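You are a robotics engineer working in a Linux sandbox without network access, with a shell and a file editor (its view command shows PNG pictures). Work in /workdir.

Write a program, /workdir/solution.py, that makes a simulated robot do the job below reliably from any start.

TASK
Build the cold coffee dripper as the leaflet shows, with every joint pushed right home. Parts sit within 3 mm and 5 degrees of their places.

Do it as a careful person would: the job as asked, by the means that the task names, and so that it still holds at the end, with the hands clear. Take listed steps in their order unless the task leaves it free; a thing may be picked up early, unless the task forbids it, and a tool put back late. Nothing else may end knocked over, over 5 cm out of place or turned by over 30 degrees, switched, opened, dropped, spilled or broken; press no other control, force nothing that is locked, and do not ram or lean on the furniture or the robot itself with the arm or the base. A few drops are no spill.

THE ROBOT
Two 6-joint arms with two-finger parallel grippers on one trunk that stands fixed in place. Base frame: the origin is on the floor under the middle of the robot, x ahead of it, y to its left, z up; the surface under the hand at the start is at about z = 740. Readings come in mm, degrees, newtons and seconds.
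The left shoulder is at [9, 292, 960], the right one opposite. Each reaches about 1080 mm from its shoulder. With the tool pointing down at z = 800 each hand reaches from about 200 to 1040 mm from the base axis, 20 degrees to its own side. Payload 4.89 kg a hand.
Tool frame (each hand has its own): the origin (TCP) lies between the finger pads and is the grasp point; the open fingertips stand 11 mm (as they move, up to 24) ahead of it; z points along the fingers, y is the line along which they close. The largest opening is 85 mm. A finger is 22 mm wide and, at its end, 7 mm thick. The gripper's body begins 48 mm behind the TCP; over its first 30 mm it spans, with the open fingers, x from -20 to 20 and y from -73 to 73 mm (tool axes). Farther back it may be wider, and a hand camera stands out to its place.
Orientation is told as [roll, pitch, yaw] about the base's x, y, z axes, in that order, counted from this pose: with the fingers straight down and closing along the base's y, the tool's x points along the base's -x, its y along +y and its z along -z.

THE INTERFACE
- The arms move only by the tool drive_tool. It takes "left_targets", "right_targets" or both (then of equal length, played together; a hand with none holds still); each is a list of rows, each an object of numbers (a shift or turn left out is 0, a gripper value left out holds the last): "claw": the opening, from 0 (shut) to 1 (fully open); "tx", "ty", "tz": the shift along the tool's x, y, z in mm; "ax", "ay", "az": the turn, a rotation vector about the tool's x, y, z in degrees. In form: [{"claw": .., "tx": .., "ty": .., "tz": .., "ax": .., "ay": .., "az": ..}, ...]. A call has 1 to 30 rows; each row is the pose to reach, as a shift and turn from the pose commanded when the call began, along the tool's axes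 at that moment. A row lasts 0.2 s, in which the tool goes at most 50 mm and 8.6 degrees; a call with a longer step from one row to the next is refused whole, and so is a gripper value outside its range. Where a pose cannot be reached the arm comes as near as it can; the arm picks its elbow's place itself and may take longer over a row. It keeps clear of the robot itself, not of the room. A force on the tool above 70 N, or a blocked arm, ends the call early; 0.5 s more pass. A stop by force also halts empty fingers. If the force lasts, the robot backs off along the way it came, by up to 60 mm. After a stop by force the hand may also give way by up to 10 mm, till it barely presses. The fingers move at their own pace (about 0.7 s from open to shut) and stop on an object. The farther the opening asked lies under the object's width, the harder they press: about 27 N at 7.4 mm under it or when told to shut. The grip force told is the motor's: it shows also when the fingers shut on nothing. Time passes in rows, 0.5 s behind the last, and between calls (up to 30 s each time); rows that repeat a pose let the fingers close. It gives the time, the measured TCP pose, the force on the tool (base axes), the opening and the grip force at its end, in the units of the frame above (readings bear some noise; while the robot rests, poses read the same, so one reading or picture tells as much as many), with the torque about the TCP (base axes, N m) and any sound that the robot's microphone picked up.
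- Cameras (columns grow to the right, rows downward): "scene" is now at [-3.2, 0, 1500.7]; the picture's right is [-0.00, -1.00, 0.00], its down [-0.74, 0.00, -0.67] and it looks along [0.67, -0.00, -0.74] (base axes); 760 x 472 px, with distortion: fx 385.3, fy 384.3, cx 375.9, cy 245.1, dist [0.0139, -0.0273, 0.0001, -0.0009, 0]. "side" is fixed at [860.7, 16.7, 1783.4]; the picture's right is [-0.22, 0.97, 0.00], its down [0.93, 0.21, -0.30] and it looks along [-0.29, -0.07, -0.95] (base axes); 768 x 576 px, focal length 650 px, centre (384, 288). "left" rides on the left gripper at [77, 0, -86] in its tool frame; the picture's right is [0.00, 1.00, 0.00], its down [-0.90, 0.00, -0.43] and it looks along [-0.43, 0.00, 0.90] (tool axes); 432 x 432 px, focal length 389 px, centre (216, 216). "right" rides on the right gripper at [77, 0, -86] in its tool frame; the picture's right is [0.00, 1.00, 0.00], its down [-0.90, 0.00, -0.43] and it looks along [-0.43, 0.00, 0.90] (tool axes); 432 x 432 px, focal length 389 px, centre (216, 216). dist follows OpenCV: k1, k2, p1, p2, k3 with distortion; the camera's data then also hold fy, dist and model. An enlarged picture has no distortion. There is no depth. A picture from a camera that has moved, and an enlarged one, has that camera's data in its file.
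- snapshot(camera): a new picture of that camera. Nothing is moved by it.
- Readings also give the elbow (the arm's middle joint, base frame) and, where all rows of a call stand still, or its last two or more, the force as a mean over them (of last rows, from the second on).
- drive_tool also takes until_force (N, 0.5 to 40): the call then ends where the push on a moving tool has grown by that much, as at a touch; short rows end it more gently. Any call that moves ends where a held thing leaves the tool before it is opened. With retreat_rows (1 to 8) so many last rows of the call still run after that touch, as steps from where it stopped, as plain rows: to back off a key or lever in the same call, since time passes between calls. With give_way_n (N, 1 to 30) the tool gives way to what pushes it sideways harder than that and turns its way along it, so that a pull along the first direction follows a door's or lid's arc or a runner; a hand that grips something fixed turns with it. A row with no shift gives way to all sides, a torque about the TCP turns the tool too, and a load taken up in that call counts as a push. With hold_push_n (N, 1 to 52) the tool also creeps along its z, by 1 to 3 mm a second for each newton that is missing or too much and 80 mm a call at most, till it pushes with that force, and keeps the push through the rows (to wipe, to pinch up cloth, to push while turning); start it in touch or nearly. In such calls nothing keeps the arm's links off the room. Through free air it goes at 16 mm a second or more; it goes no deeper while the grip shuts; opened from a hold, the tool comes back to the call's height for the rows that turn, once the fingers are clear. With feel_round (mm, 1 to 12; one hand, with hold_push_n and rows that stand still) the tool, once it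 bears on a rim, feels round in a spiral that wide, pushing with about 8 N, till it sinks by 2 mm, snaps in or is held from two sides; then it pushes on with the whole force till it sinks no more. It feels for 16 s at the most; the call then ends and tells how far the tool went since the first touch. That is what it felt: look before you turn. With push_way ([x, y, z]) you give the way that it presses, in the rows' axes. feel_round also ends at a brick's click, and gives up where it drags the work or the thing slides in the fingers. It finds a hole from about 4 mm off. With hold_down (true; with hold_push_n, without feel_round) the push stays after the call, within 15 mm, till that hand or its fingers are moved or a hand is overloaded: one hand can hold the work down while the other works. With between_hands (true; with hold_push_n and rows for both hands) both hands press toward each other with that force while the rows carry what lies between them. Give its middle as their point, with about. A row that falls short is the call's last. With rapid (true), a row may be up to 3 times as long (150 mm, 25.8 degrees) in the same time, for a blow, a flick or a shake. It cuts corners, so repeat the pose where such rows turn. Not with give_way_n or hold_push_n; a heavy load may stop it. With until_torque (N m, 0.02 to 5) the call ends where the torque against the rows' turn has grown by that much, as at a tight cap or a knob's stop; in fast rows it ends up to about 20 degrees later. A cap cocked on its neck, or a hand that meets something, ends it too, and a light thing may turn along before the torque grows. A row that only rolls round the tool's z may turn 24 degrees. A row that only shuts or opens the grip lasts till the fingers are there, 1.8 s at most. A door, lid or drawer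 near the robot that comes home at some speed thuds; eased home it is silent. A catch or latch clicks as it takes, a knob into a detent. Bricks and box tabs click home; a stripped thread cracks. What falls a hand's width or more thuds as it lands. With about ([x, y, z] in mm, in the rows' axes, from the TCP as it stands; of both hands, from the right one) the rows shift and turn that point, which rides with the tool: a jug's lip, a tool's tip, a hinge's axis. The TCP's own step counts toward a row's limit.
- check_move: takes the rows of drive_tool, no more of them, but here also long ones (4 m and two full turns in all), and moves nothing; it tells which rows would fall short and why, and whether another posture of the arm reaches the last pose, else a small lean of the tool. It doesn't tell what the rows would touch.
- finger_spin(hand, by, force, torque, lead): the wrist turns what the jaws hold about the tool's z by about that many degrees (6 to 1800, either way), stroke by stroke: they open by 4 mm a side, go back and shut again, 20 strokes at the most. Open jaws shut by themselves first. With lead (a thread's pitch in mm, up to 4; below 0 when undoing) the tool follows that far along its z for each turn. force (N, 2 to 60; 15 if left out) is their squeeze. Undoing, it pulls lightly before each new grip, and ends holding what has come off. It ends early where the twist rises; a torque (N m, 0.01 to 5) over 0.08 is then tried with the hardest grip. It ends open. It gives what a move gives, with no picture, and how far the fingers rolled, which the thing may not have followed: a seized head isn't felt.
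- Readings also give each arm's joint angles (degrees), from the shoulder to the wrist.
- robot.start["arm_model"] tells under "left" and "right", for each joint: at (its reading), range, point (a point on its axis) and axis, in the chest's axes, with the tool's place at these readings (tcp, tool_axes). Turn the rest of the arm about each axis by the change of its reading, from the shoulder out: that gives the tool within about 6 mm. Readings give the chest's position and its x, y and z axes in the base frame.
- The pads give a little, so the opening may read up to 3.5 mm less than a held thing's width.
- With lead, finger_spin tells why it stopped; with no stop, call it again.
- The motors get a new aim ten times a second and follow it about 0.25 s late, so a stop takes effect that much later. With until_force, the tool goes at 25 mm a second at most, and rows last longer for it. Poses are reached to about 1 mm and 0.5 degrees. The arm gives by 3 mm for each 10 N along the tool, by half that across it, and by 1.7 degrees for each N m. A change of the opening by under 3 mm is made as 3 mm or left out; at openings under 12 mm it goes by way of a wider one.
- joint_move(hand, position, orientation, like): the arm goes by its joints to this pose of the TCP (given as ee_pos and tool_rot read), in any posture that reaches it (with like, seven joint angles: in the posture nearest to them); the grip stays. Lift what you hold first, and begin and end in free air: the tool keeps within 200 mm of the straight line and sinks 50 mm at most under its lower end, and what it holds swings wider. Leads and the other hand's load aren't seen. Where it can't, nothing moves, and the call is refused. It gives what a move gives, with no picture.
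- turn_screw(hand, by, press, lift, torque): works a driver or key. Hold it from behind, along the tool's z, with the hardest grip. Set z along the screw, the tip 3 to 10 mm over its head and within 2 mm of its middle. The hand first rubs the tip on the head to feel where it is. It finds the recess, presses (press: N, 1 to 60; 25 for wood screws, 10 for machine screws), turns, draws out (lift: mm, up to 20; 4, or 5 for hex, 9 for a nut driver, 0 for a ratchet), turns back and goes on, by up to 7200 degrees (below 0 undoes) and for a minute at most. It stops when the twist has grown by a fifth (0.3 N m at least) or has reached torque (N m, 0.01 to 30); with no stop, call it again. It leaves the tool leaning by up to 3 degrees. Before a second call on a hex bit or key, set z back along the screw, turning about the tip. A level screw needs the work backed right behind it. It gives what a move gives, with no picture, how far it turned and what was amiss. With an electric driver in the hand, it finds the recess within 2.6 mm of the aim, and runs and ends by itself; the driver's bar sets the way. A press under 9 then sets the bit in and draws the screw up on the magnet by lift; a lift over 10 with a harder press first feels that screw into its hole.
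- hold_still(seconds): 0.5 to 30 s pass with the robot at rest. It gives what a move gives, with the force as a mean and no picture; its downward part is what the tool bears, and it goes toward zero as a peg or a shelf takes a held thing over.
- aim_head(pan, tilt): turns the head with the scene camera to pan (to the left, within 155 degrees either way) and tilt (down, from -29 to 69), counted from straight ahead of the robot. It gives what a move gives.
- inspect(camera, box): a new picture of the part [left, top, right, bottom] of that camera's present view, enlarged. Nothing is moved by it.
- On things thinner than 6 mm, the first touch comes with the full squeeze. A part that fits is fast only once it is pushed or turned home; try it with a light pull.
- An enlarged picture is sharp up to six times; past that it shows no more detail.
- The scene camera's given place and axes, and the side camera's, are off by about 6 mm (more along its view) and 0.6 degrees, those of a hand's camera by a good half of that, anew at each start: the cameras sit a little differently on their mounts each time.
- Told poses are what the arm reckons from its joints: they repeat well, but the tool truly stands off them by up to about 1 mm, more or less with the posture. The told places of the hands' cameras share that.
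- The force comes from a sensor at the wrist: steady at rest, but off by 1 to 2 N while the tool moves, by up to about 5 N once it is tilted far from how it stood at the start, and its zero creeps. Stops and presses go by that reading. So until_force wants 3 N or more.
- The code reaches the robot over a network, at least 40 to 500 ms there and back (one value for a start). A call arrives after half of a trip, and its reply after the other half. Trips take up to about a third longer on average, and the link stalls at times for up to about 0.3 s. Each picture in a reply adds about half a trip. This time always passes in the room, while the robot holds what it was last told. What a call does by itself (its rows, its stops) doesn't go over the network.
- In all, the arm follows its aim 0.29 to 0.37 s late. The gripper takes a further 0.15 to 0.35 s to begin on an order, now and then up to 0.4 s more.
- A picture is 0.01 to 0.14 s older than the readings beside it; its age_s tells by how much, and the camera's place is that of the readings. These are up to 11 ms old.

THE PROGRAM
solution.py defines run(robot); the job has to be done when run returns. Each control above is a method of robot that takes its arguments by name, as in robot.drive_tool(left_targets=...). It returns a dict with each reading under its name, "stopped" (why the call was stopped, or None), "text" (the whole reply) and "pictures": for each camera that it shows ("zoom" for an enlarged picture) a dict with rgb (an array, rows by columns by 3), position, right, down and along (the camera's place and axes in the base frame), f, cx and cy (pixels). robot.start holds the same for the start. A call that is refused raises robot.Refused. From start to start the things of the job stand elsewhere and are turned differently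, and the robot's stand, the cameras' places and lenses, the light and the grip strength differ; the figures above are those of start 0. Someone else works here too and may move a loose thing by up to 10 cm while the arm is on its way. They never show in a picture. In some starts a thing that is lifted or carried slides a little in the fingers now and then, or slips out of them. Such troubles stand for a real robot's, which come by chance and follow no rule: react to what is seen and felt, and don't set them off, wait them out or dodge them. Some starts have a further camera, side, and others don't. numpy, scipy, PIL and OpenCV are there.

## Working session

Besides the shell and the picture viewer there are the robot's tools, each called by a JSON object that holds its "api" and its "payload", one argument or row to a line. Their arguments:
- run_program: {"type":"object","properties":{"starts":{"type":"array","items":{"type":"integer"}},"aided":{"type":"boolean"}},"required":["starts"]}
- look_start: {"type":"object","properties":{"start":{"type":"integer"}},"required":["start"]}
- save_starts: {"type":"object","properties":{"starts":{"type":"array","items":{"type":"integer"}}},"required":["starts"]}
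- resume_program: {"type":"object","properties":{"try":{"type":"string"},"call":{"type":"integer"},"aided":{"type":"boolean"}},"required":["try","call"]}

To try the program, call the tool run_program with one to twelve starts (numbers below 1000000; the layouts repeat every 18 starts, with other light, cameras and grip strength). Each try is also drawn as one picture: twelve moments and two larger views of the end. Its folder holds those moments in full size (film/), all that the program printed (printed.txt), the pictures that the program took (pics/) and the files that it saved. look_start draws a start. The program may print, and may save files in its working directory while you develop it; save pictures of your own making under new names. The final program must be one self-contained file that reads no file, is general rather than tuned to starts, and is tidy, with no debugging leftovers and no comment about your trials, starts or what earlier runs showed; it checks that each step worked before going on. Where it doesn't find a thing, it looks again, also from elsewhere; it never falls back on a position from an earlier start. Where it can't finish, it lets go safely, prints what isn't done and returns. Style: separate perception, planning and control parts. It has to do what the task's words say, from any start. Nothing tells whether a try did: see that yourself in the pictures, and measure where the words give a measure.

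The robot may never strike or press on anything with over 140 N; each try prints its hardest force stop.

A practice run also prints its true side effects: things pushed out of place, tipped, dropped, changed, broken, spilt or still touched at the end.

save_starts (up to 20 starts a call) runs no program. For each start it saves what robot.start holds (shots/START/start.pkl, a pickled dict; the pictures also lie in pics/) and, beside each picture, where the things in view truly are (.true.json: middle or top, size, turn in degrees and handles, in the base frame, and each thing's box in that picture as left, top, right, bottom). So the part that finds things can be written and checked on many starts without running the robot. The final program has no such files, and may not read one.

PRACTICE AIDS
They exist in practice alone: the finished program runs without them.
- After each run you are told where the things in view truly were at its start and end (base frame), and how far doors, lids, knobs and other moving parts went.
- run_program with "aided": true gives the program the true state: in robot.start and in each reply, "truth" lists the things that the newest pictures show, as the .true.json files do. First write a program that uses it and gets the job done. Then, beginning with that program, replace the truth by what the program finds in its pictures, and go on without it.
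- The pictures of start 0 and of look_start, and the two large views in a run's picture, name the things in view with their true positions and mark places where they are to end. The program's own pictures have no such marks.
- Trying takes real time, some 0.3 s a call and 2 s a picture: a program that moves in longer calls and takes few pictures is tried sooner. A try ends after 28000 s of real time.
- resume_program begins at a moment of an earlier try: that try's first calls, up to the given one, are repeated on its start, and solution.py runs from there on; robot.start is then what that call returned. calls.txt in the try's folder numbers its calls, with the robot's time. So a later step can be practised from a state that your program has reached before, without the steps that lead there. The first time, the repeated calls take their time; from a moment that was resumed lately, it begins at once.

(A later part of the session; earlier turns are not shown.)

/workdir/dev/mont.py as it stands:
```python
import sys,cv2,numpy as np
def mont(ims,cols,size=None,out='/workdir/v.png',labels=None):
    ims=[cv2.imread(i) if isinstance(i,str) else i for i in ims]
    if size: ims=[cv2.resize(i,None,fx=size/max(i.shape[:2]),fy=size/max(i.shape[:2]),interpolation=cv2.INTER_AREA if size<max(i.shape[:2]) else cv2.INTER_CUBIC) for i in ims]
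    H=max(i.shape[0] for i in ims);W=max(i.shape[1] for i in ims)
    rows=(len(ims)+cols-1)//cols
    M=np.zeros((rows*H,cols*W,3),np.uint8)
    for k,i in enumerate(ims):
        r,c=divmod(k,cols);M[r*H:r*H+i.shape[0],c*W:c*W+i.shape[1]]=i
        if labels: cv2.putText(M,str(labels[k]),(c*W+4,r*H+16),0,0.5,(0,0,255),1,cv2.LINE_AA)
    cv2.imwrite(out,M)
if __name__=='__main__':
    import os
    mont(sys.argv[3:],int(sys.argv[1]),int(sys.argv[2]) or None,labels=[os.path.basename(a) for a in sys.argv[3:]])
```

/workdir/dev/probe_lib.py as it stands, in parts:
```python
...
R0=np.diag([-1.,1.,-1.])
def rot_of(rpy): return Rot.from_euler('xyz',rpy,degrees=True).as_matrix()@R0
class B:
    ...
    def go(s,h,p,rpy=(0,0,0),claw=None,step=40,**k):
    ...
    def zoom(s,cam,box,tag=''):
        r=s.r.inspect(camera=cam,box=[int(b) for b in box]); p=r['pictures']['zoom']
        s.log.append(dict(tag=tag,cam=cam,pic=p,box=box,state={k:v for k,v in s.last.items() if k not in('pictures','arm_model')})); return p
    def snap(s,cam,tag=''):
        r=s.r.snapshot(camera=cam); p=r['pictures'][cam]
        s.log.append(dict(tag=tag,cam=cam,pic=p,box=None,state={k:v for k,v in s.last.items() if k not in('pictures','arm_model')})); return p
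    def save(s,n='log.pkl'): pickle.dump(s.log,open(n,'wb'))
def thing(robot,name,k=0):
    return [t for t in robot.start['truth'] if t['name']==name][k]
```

View /workdir/v.png

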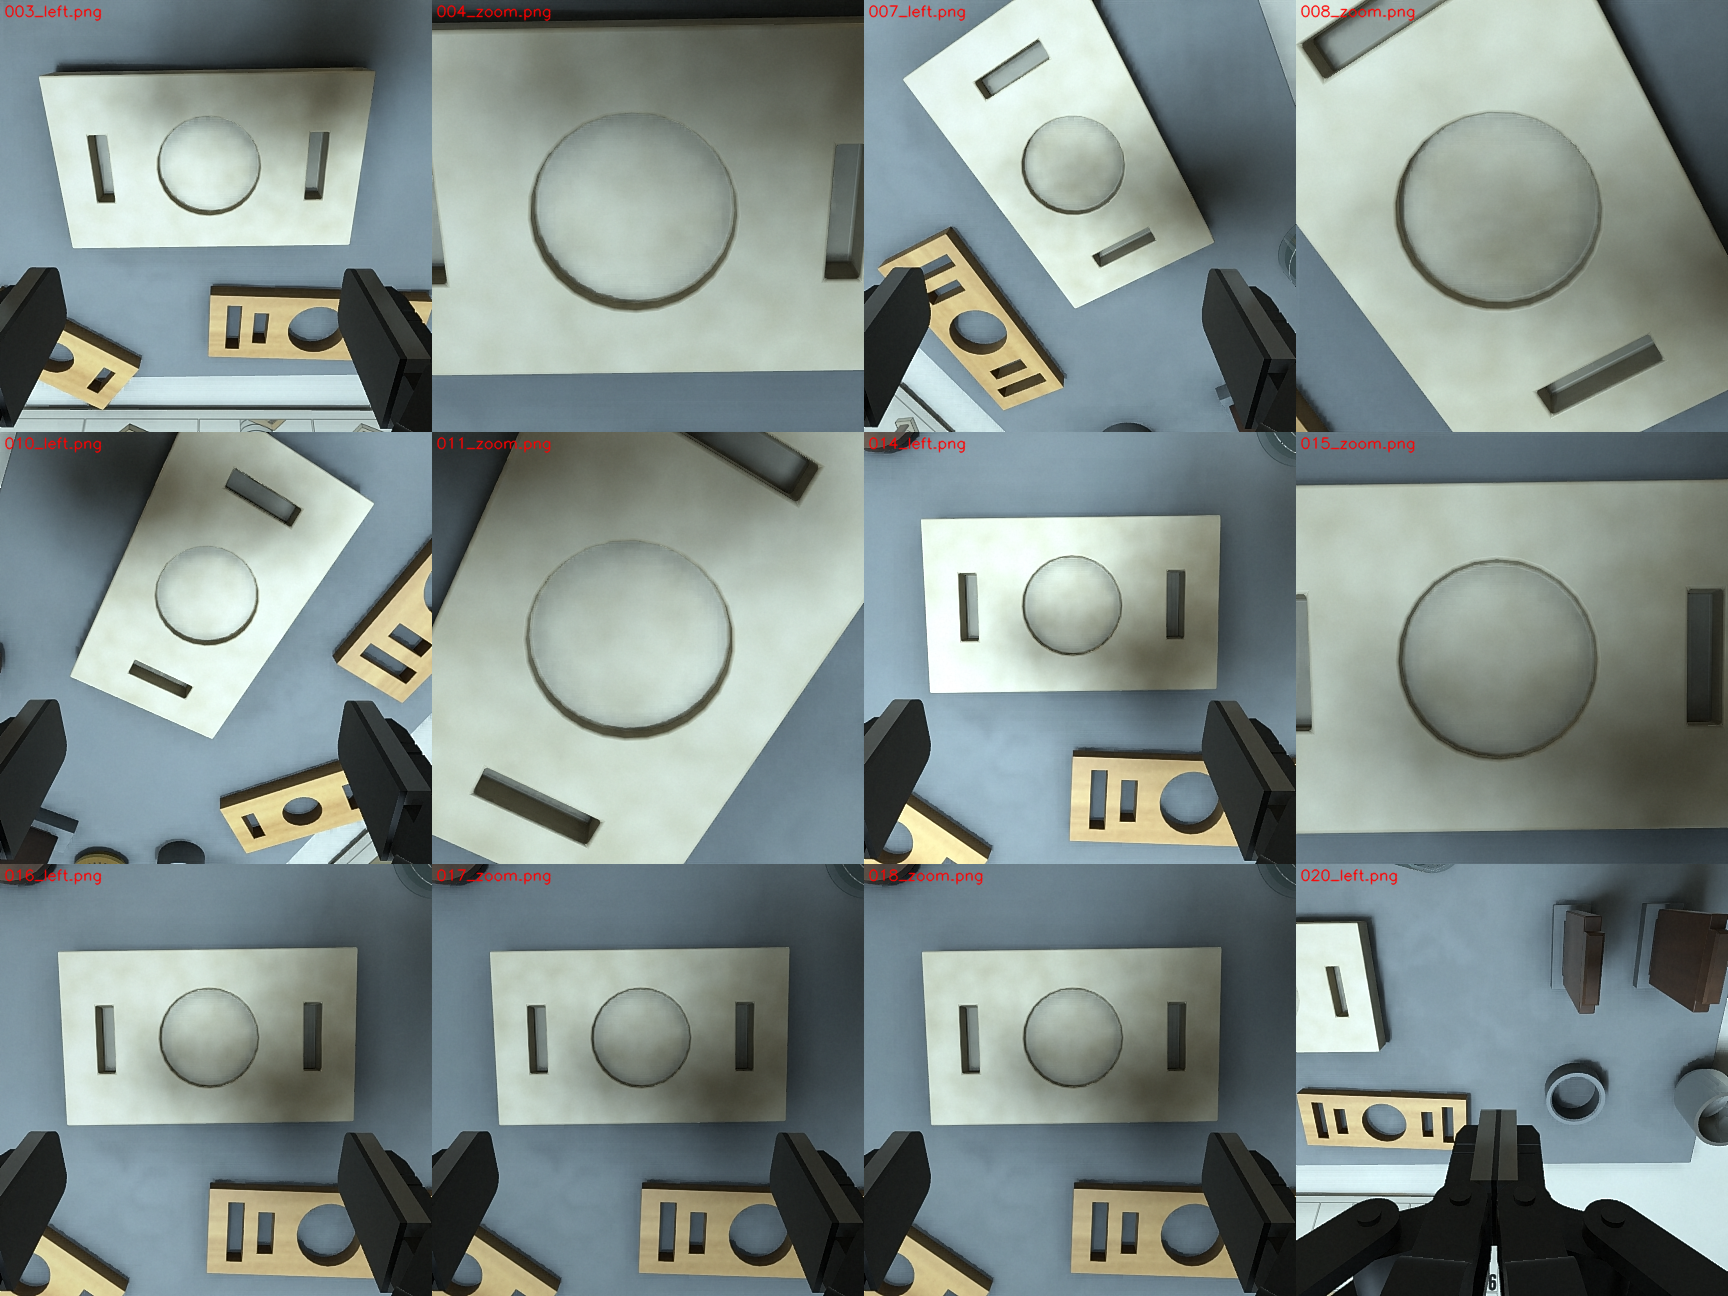

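```bash
cd /workdir; cat > dev/t1.py <<'E'
import pickle,numpy as np,sys
sys.path.insert(0,'dev')
from probe_lib import *
np.set_printoptions(precision=4,suppress=True,linewidth=150)
L=pickle.load(open('runs/003_start0/log.pkl','rb'))
for e in L:
    p=e['pic'];s=e['state'];R=rot_of(s['left_tool_rot'])
    C=np.array([p['right'],p['down'],p['along']]).T
    print(e['box'],p['f'],p['cx'],p['cy'],R.T@(p['position']-s['left_ee_pos']),np.degrees(Rot.from_matrix(R.T@C).as_rotvec()),p['position'])
for i in range(18):
    s=pickle.load(open(f'shots/{i}/start.pkl','rb'))
    for h in('left','right'):
        p=s['pictures'][h];R=rot_of(s[h+'_tool_rot'])
        C=np.array([p['right'],p['down'],p['along']]).T
        print(i,h,p['f'],p['cx'],p['cy'],p['rgb'].shape,R.T@(p['position']-s[h+'_ee_pos']),np.degrees(Rot.from_matrix(R.T@C).as_rotvec()),s[h+'_tool_rot'],s['pictures']['scene']['f'],s['pictures']['scene']['position'],'dist' in p)
E
python3 dev/t1.py; python3 -c "import torch" ; python3 -c "import numba"; python3 -c "import matplotlib; print('mpl')"; python3 -c "import sklearn"
```

```text
None 389.3 216.0 216.0 [ 76.4994  -1.1505 -85.6356] [-20.0995 -20.1291  88.4627] [568.6 -48.4 985.7]
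[108, 60, 324, 276] 778.7 216.0 312.0 [ 76.8001  -0.8502 -85.8341] [-20.0965 -20.2273  88.4436] [568.3 -48.1 985.9]
None 389.3 216.0 216.0 [ 77.3952  -0.8657 -86.0016] [-19.8896 -20.093   88.4817] [ 606.9 -114.4  986.3]
[108, 60, 324, 276] 778.7 216.0 312.0 [ 77.3952  -0.8657 -86.0016] [-19.8855 -20.1035  88.5186] [ 606.9 -114.4  986.3]
None 389.3 216.0 216.0 [ 75.7079  -0.3077 -85.9976] [-20.1365 -19.9402  88.4522] [607.5  19.2 985.7]
[108, 60, 324, 276] 778.7 216.0 312.0 [ 75.7079  -0.3077 -85.9976] [-20.1424 -19.9317  88.4187] [607.5  19.2 985.7]
None 389.3 216.0 216.0 [ 76.0658  -1.1765 -85.8138] [-19.9787 -20.0122  88.3945] [ 642.3  -48.5 1006.8]
[108, 60, 324, 276] 778.7 216.0 312.0 [ 76.1942  -1.476  -85.8754] [-19.9751 -20.0436  88.4491] [ 642.2  -48.8 1006.9]
[0, 0, 432, 432] 389.3 216.0 216.0 [ 76.2281  -1.4755 -85.9695] [-19.9811 -20.0582  88.4661] [ 642.2  -48.8 1007. ]
[0, 100, 432, 200] 389.3 216.0 216.0 [ 76.3222  -1.4755 -85.9356] [-19.9844 -20.0645  88.4714] [ 642.1  -48.8 1007. ]
None 389.3 216.0 216.0 [ 76.3015  -1.1515 -86.2293] [-20.0468 -19.9965  88.4077] [ 568.1  152.8 1085.4]
0 left 389.3 216.0 216.0 (432, 432, 3) [ 76.4  -1.  -86.2] [-20.0113 -20.0575  88.4415] [0.0, 0.0, 0.0] 385.3 [  -3.2    0.  1500.7] False
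0 right 389.3 216.0 216.0 (432, 432, 3) [ 77.099   -0.6346 -86.1   ] [-20.0948 -20.0588  88.3991] [0.0, 0.0, -0.1] 385.3 [  -3.2    0.  1500.7] False
1 left 389.3 216.0 216.0 (432, 432, 3) [ 77.7511  -0.6146 -85.9635] [-20.0737 -20.0477  88.4008] [-0.1, 0.1, 0.1] 344.6 [  -9.4   17.3 1494.7] False
1 right 389.3 216.0 216.0 (432, 432, 3) [ 77.55     0.2644 -86.3355] [-20.079  -20.0724  88.4204] [0.0, -0.1, -0.1] 344.6 [  -9.4   17.3 1494.7] False
2 left 389.3 216.0 216.0 (432, 432, 3) [ 77.4526   1.3646 -85.9353] [-20.0528 -20.0488  88.4477] [0.0, -0.1, -0.1] 355.5 [ -10.9   -7.8 1490.8] False
2 right 389.3 216.0 216.0 (432, 432, 3) [ 76.4      0.4492 -86.4009] [-20.0584 -20.0723  88.4151] [-0.1, 0.0, 0.0] 355.5 [ -10.9   -7.8 1490.8] False
3 left 389.3 216.0 216.0 (432, 432, 3) [ 77.8   0.6 -85.9] [-20.042  -19.8891  88.4392] [0.0, 0.0, 0.0] 384.1 [  -6.3    6.4 1496.6] False
3 right 389.3 216.0 216.0 (432, 432, 3) [ 77.    0.8 -86.3] [-20.0396 -19.9001  88.4435] [0.0, 0.0, 0.0] 384.1 [  -6.3    6.4 1496.6] False
4 left 389.3 216.0 216.0 (432, 432, 3) [ 76.2  -0.7 -85.6] [-19.9002 -19.9552  88.4067] [0.0, 0.0, 0.0] 371.5 [  -7.6    1.2 1494.5] False
4 right 389.3 216.0 216.0 (432, 432, 3) [ 77.1992  -0.5347 -86.7   ] [-19.8688 -19.923   88.3336] [0.0, 0.0, -0.1] 371.5 [  -7.6    1.2 1494.5] False
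5 left 389.3 216.0 216.0 (432, 432, 3) [ 79.5   0.2 -85.2] [-19.9041 -19.9778  88.4721] [0.0, 0.0, 0.0] 386.1 [  -1.4    4.5 1503.7] False
5 right 389.3 216.0 216.0 (432, 432, 3) [ 77.2   0.7 -86.4] [-19.8973 -19.9489  88.4813] [0.0, 0.0, 0.0] 386.1 [  -1.4    4.5 1503.7] False
6 left 389.3 216.0 216.0 (432, 432, 3) [ 77.6505   0.1    -85.7357] [-19.9617 -19.8586  88.4209] [0.0, -0.1, 0.0] 411.3 [ -10.2   -6.7 1491.6] False
6 right 389.3 216.0 216.0 (432, 432, 3) [ 77.    0.5 -86.4] [-20.0204 -19.8995  88.4071] [0.0, 0.0, 0.0] 411.3 [ -10.2   -6.7 1491.6] False
7 left 389.3 216.0 216.0 (432, 432, 3) [ 75.85     0.8    -86.0325] [-19.9554 -19.886   88.3453] [0.0, -0.1, 0.0] 349.9 [  -4.1    5.8 1499.5] False
7 right 389.3 216.0 216.0 (432, 432, 3) [ 76.3503  -0.0502 -86.0669] [-20.0441 -19.9174  88.3754] [-0.1, 0.1, 0.0] 349.9 [  -4.1    5.8 1499.5] False
8 left 389.3 216.0 216.0 (432, 432, 3) [ 77.6006   0.1146 -85.9003] [-20.0643 -20.0103  88.3751] [-0.1, 0.0, -0.1] 340.9 [  -6.6    8.5 1496.4] False
8 right 389.3 216.0 216.0 (432, 432, 3) [ 77.3   0.5 -86.3] [-20.0893 -20.0421  88.4222] [0.0, 0.0, 0.0] 340.9 [  -6.6    8.5 1496.4] False
9 left 389.3 216.0 216.0 (432, 432, 3) [ 77.   -1.1 -85.9] [-19.9986 -20.0645  88.342 ] [0.0, 0.0, 0.0] 374.3 [  -5.7   10.8 1497.9] False
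9 right 389.3 216.0 216.0 (432, 432, 3) [ 77.6491   0.0151 -86.4358] [-19.9709 -20.0801  88.3022] [0.1, -0.1, -0.1] 374.3 [  -5.7   10.8 1497.9] False
10 left 389.3 216.0 216.0 (432, 432, 3) [ 77.8495  -0.3723 -85.836 ] [-19.9995 -19.9932  88.3642] [0.0, -0.1, -0.2] 345.2 [  -2.     3.9 1502.7] False
10 right 389.3 216.0 216.0 (432, 432, 3) [ 77.2001  -0.0347 -86.3   ] [-20.0272 -20.0153  88.3371] [0.0, 0.0, -0.1] 345.2 [  -2.     3.9 1502.7] False
11 left 389.3 216.0 216.0 (432, 432, 3) [ 75.9   0.6 -85.9] [-20.0189 -20.1575  88.3861] [0.0, 0.0, 0.0] 375.2 [  -5.7    0.5 1497.1] False
11 right 389.3 216.0 216.0 (432, 432, 3) [ 76.1  -0.3 -86.4] [-20.0321 -20.153   88.3911] [0.0, 0.0, 0.0] 375.2 [  -5.7    0.5 1497.1] False
12 left 389.3 216.0 216.0 (432, 432, 3) [ 74.7  -0.7 -81.1] [-19.995  -19.8609  88.3708] [0.0, 0.0, 0.0] 397.1 [  -6.3    2.  1496.1] False
12 right 389.3 216.0 216.0 (432, 432, 3) [ 77.3   0.3 -86.1] [-19.976  -19.9102  88.3916] [0.0, 0.0, 0.0] 397.1 [  -6.3    2.  1496.1] False
13 left 389.3 216.0 216.0 (432, 432, 3) [ 75.7016   0.8679 -86.    ] [-20.0269 -19.9974  88.2726] [0.0, 0.0, -0.1] 395.3 [  -6.8   10.3 1496.4] False
13 right 389.3 216.0 216.0 (432, 432, 3) [ 75.9994  -0.4326 -86.3   ] [-20.0194 -19.9659  88.2877] [0.0, 0.0, -0.1] 395.3 [  -6.8   10.3 1496.4] False
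14 left 389.3 216.0 216.0 (432, 432, 3) [ 76.3537   0.8693 -85.1369] [-19.9912 -19.9035  88.2629] [-0.2, -0.1, -0.1] 342.3 [  -7.2    9.3 1495.7] False
14 right 389.3 216.0 216.0 (432, 432, 3) [ 76.    0.3 -86.4] [-19.9802 -19.9901  88.3411] [0.0, 0.0, 0.0] 342.3 [  -7.2    9.3 1495.7] False
15 left 389.3 216.0 216.0 (432, 432, 3) [ 75.7491   0.182  -86.2328] [-19.9775 -20.0067  88.4482] [-0.1, -0.1, 0.1] 340.6 [  -9.7  -10.4 1492.7] False
15 right 389.3 216.0 216.0 (432, 432, 3) [ 76.2  -0.2 -86.2] [-20.0277 -20.0784  88.4095] [0.0, 0.0, 0.0] 340.6 [  -9.7  -10.4 1492.7] False
16 left 389.3 216.0 216.0 (432, 432, 3) [ 77.2   1.1 -86. ] [-19.9841 -19.8917  88.3686] [0.0, 0.0, 0.0] 345.2 [ -12.7   15.3 1490.2] False
16 right 389.3 216.0 216.0 (432, 432, 3) [ 76.    0.4 -86.1] [-19.9612 -19.8821  88.3649] [0.0, 0.0, 0.0] 345.2 [ -12.7   15.3 1490.2] False
17 left 389.3 216.0 216.0 (432, 432, 3) [ 77.4987  -0.8353 -86.    ] [-19.8608 -20.0259  88.3526] [0.0, 0.0, -0.1] 380.7 [  -9.5   -1.1 1492. ] False
17 right 389.3 216.0 216.0 (432, 432, 3) [ 77.5007   0.4851 -86.1293] [-19.8914 -20.0712  88.4266] [0.1, 0.2, 0.1] 380.7 [  -9.5   -1.1 1492. ] FalseTraceback (most recent call last):
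  File "<string>", line 1, in <module>
    import torch
ModuleNotFoundError: No module named 'torch'
Traceback (most recent call last):
  File "<string>", line 1, in <module>
    import numba
ModuleNotFoundError: No module named 'numba'
Traceback (most recent call last):
  File "<string>", line 1, in <module>
    import matplotlib; print('mpl')
    ^^^^^^^^^^^^^^^^^
ModuleNotFoundError: No module named 'matplotlib'
Traceback (most recent call last):
  File "<string>", line 1, in <module>
    import sklearn
ModuleNotFoundError: No module named 'sklearn'
```

```bash
cd /workdir; cat dev/probe_lib.py > solution.py; cat >> solution.py <<'E'
def view_pose(target,yaw,pitch,dist,row=150):
    R=Rot.from_euler('z',yaw,degrees=True).as_matrix()@Rot.from_euler('y',pitch,degrees=True).as_matrix()@R0
    d=np.array([-0.431,0,0.902])+np.array([-0.902,0,-0.431])*(row-216)/389.3
    d/=np.linalg.norm(d)
    return np.array(target)-R@(np.array([77,0,-86])+d*dist),R
def run(robot):
    b=B(robot)
    T=lambda n,k=0: np.array(thing(robot,n,k)['centre'])
    def look(h,tag,t,yaw,pitch,dist,half,row=150):
        p,R=view_pose(t,yaw,pitch,dist,row)
        b.go(h,p,R); b.last=robot.hold_still(seconds=0.6)
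        s=min(216,half/dist*389)
        r=np.clip(row,s,432-s)
        b.zoom(h,[216-s,r-s,216+s,r+s],tag)
    c=T('dripper base')+[0,0,11]
    for h,o,away in (('left','right',[560,-450,1050]),('right','left',[560,450,1050])):
        b.go(o,away)
        for yaw,pitch,dist in ((0,0,260),(60,0,260),(120,0,260),(-60,0,260),(-120,0,260),(0,25,260),(0,-25,300),(0,0,400),(0,0,210)):
            look(h,'base',c,yaw,pitch,dist,105,170)
        if h=='left':
            L=[('wide plank',0,95),('tall upright',0,70),('filter cup',0,45),('coffee beaker',0,55)]
        else:
            L=[('narrow plank',0,75),('short upright',0,65),('drip tank',0,55),('drip spreader',0,35),('drip tank lid',0,40)]
        for n,k,half in L:
            t=T(n,k)
            for yaw,pitch in ((0,15),(0,-30),(60 if h=='right' else -60,-20),(-50 if h=='right' else 50,0)):
                look(h,n,t,yaw,pitch,300,half)
        for cl in (1,0.7,0.3,0.12,0):
            b.go(h,[560,560 if h=='left' else -620,900] ,claw=cl); b.last=robot.hold_still(seconds=1)
            b.snap(h,'fingers')
        b.go(h,[560,450 if h=='left' else -450,1050] ,claw=1)
    b.save()
E
```

```text
(no output)
```

{"api": "run_program", "payload": {
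  "starts": [0],
  "aided": true
}}

```text
start 0: the program ran to its end; ended at 258 s after 196 calls; force stops 0; side effects: none; picture: runs/004_start0/film.png
truly, at the start (base frame, mm): dripper base middle [645.0, -47.0, 761.0], turned -89.0 degrees; coffee beaker middle [528.0, 95.0, 786.0], turned 42.0 degrees; tall upright middle [610.0, 203.0, 807.0], turned -89.0 degrees; tall upright middle [609.0, 273.0, 807.0], turned -89.0 degrees; wide plank middle [773.0, 33.0, 756.0], turned 88.0 degrees; short upright middle [619.0, -297.0, 801.0], turned -89.0 degrees; short upright middle [620.0, -367.0, 801.0], turned -89.0 degrees; narrow plank middle [801.0, -168.0, 756.0], turned 54.0 degrees; filter cup middle [735.0, 330.0, 782.0], turned 111.0 degrees; drip spreader middle [692.0, -327.0, 762.0], turned -111.0 degrees; drip tank middle [804.0, -290.0, 792.0], turned 56.0 degrees; drip tank lid middle [523.0, -167.0, 763.0], turned -178.0 degrees; coffee dripper parts board middle [675.0, -46.0, 756.0], turned -89.0 degrees
truly, at the end (base frame, mm): dripper base middle [645.0, -47.0, 761.0], turned -89.0 degrees; coffee beaker middle [528.0, 95.0, 786.0], turned 42.0 degrees; tall upright middle [610.0, 203.0, 807.0], turned -89.0 degrees; tall upright middle [609.0, 273.0, 807.0], turned -89.0 degrees; wide plank middle [773.0, 33.0, 756.0], turned 88.0 degrees; short upright middle [619.0, -297.0, 801.0], turned -89.0 degrees; short upright middle [620.0, -367.0, 801.0], turned -89.0 degrees; narrow plank middle [801.0, -168.0, 756.0], turned 54.0 degrees; filter cup middle [735.0, 330.0, 782.0], turned 111.0 degrees; drip spreader middle [692.0, -327.0, 762.0], turned -111.0 degrees; drip tank middle [804.0, -290.0, 792.0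], turned 56.0 degrees; drip tank lid middle [523.0, -167.0, 763.0], turned -178.0 degrees
 err [ 1.1 -0.4 -0.1] [ 0.   0.  -0.3] F [0.0, -0.1, 0.0] w 85.1 None [] 169.7
right go [ 666.3 -297.   998. ] err [ 0.3 -0.5  1.5] [ 0.19  0.1  -0.15] F [0.0, 0.0, 1.6] w 85.1 None [] 173.4
right go [ 513.2 -297.   973.7] err [-1.1 -0.2 -0.5] [-0.26 -0.    0.25] F [0.8, 0.1, -1.7] w 85.1 None [] 177.0
right go [ 581.9 -361.3  989.5] err [ 0.5  0.2 -0.2] [0.18 0.11 0.07] F [0.5, 0.0, -0.7] w 85.1 None [] 180.9
right go [ 615.6 -293.  1003.5] err [-0.  -0.  -0.1] [-0.29 -0.12 -0.  ] F [-0.2, -0.4, 0.0] w 85.1 None [] 186.2
right go [ 851.3 -290.   989. ] err [-0.  -0.6  0.5] [0.1  0.2  0.07] F [-0.7, -0.1, 0.8] w 85.1 None [] 189.9
right go [ 698.2 -290.   964.7] err [ 0.5  0.5 -0.5] [ 0.26 -0.    0.15] F [0.3, -0.1, -1.6] w 85.1 None [] 193.5
right go [ 766.9 -354.3  980.5] err [-1.  -0.4  0.2] [-0.1  -0.38 -0.14] F [0.5, -0.8, -0.8] w 85.1 None [] 197.4
right go [ 800.6 -286.   994.5] err [ 0.1  0.7 -0.1] [0.01 0.14 0.2 ] F [-0.4, -0.4, -0.1] w 85.1 None [] 202.7
right go [ 739.3 -327.   959. ] err [-0.5  0.  -0.2] [ 0.   0.1 -0.3] F [-0.1, -0.1, 0.4] w 85.1 None [] 206.4
right go [ 586.2 -327.   934.7] err [ 0.2 -0.3 -0. ] [ 0.26 -0.   -0.05] F [1.1, -0.3, -1.9] w 85.1 None [] 210.0
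right go [ 654.9 -391.3  950.5] err [-0.2 -0.   0.2] [ 0.09 -0.05  0.2 ] F [0.7, -0.3, -1.2] w 85.1 None [] 214.0
right go [ 688.6 -323.   964.5] err [ 0.6 -0.1 -0.1] [-0.13  0.15 -0.  ] F [-0.3, -0.4, 0.3] w 85.1 None [] 219.5
right go [ 570.3 -167.   960. ] err [-0.5  0.2 -0.8] [ 0.  -0.3  0.1] F [0.1, -0.3, 0.8] w 85.1 None [] 223.2
right go [ 417.2 -167.   935.7] err [-0.1  0.   0.4] [-0.26 -0.1  -0.05] F [0.6, -0.3, -1.8] w 85.1 None [] 226.7
right go [ 485.9 -231.3  951.5] err [ 0.1 -0.4 -0.4] [ 0.44 -0.04  0.17] F [0.2, -0.2, -1.0] w 85.1 None [] 230.6
right go [ 519.6 -163.   965.5] err [0.4 0.2 0.1] [-0.29 -0.12  0.1 ] F [-0.1, -0.1, -0.6] w 85.1 None [] 235.9
right go [ 560 -620  900] err [-2.2  0.  -0.6] [ 0.1  0.3 -0. ] F [-0.2, 0.1, 0.0] w 85.1 None [] 240.6
right go [ 560 -620  900] err [0.7 0.3 0.1] [ 0.  -0.2  0. ] F [-0.1, 0.0, 0.1] w 59.1 None [] 243.9
right go [ 560 -620  900] err [ 0.1  0.3 -0.1] [0.  0.3 0. ] F [0.4, 0.1, -0.4] w 25.2 None [] 247.3
right go [ 560 -620  900] err [-0.1 -0.5 -0.1] [ 0.  -0.2  0. ] F [0.0, 0.4, 0.1] w 10.1 None [] 250.6
right go [ 560 -620  900] err [-0.1  0.3  0. ] [ 0.  -0.2  0. ] F [-0.1, 0.0, 0.2] w 0.0 None [] 254.0
right go [ 560 -450 1050] err [ 0.8 -0.5 -0.2] [-0.3  0.3 -0.1] F [-0.3, -0.1, -0.2] w 85.1 None [] 257.7
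```

```bash
cd /workdir; cat > dev/t2.py <<'E'
import pickle,numpy as np,sys,cv2
sys.path.insert(0,'dev')
from mont import mont
L=pickle.load(open('runs/004_start0/log.pkl','rb'))
for name,tags in (('v',('filter cup','coffee beaker','drip tank')),('v2',('tall upright','short upright','drip spreader','drip tank lid')),('v3',('fingers',))):
    E=[(i,e) for i,e in enumerate(L) if e['tag'] in tags]
    mont([e['pic']['rgb'][...,::-1].copy() for i,e in E],4 if name!='v3' else 5,out=f'{name}.png',labels=[i for i,e in E])
E
python3 dev/t2.py
```

```text
(no output)
```

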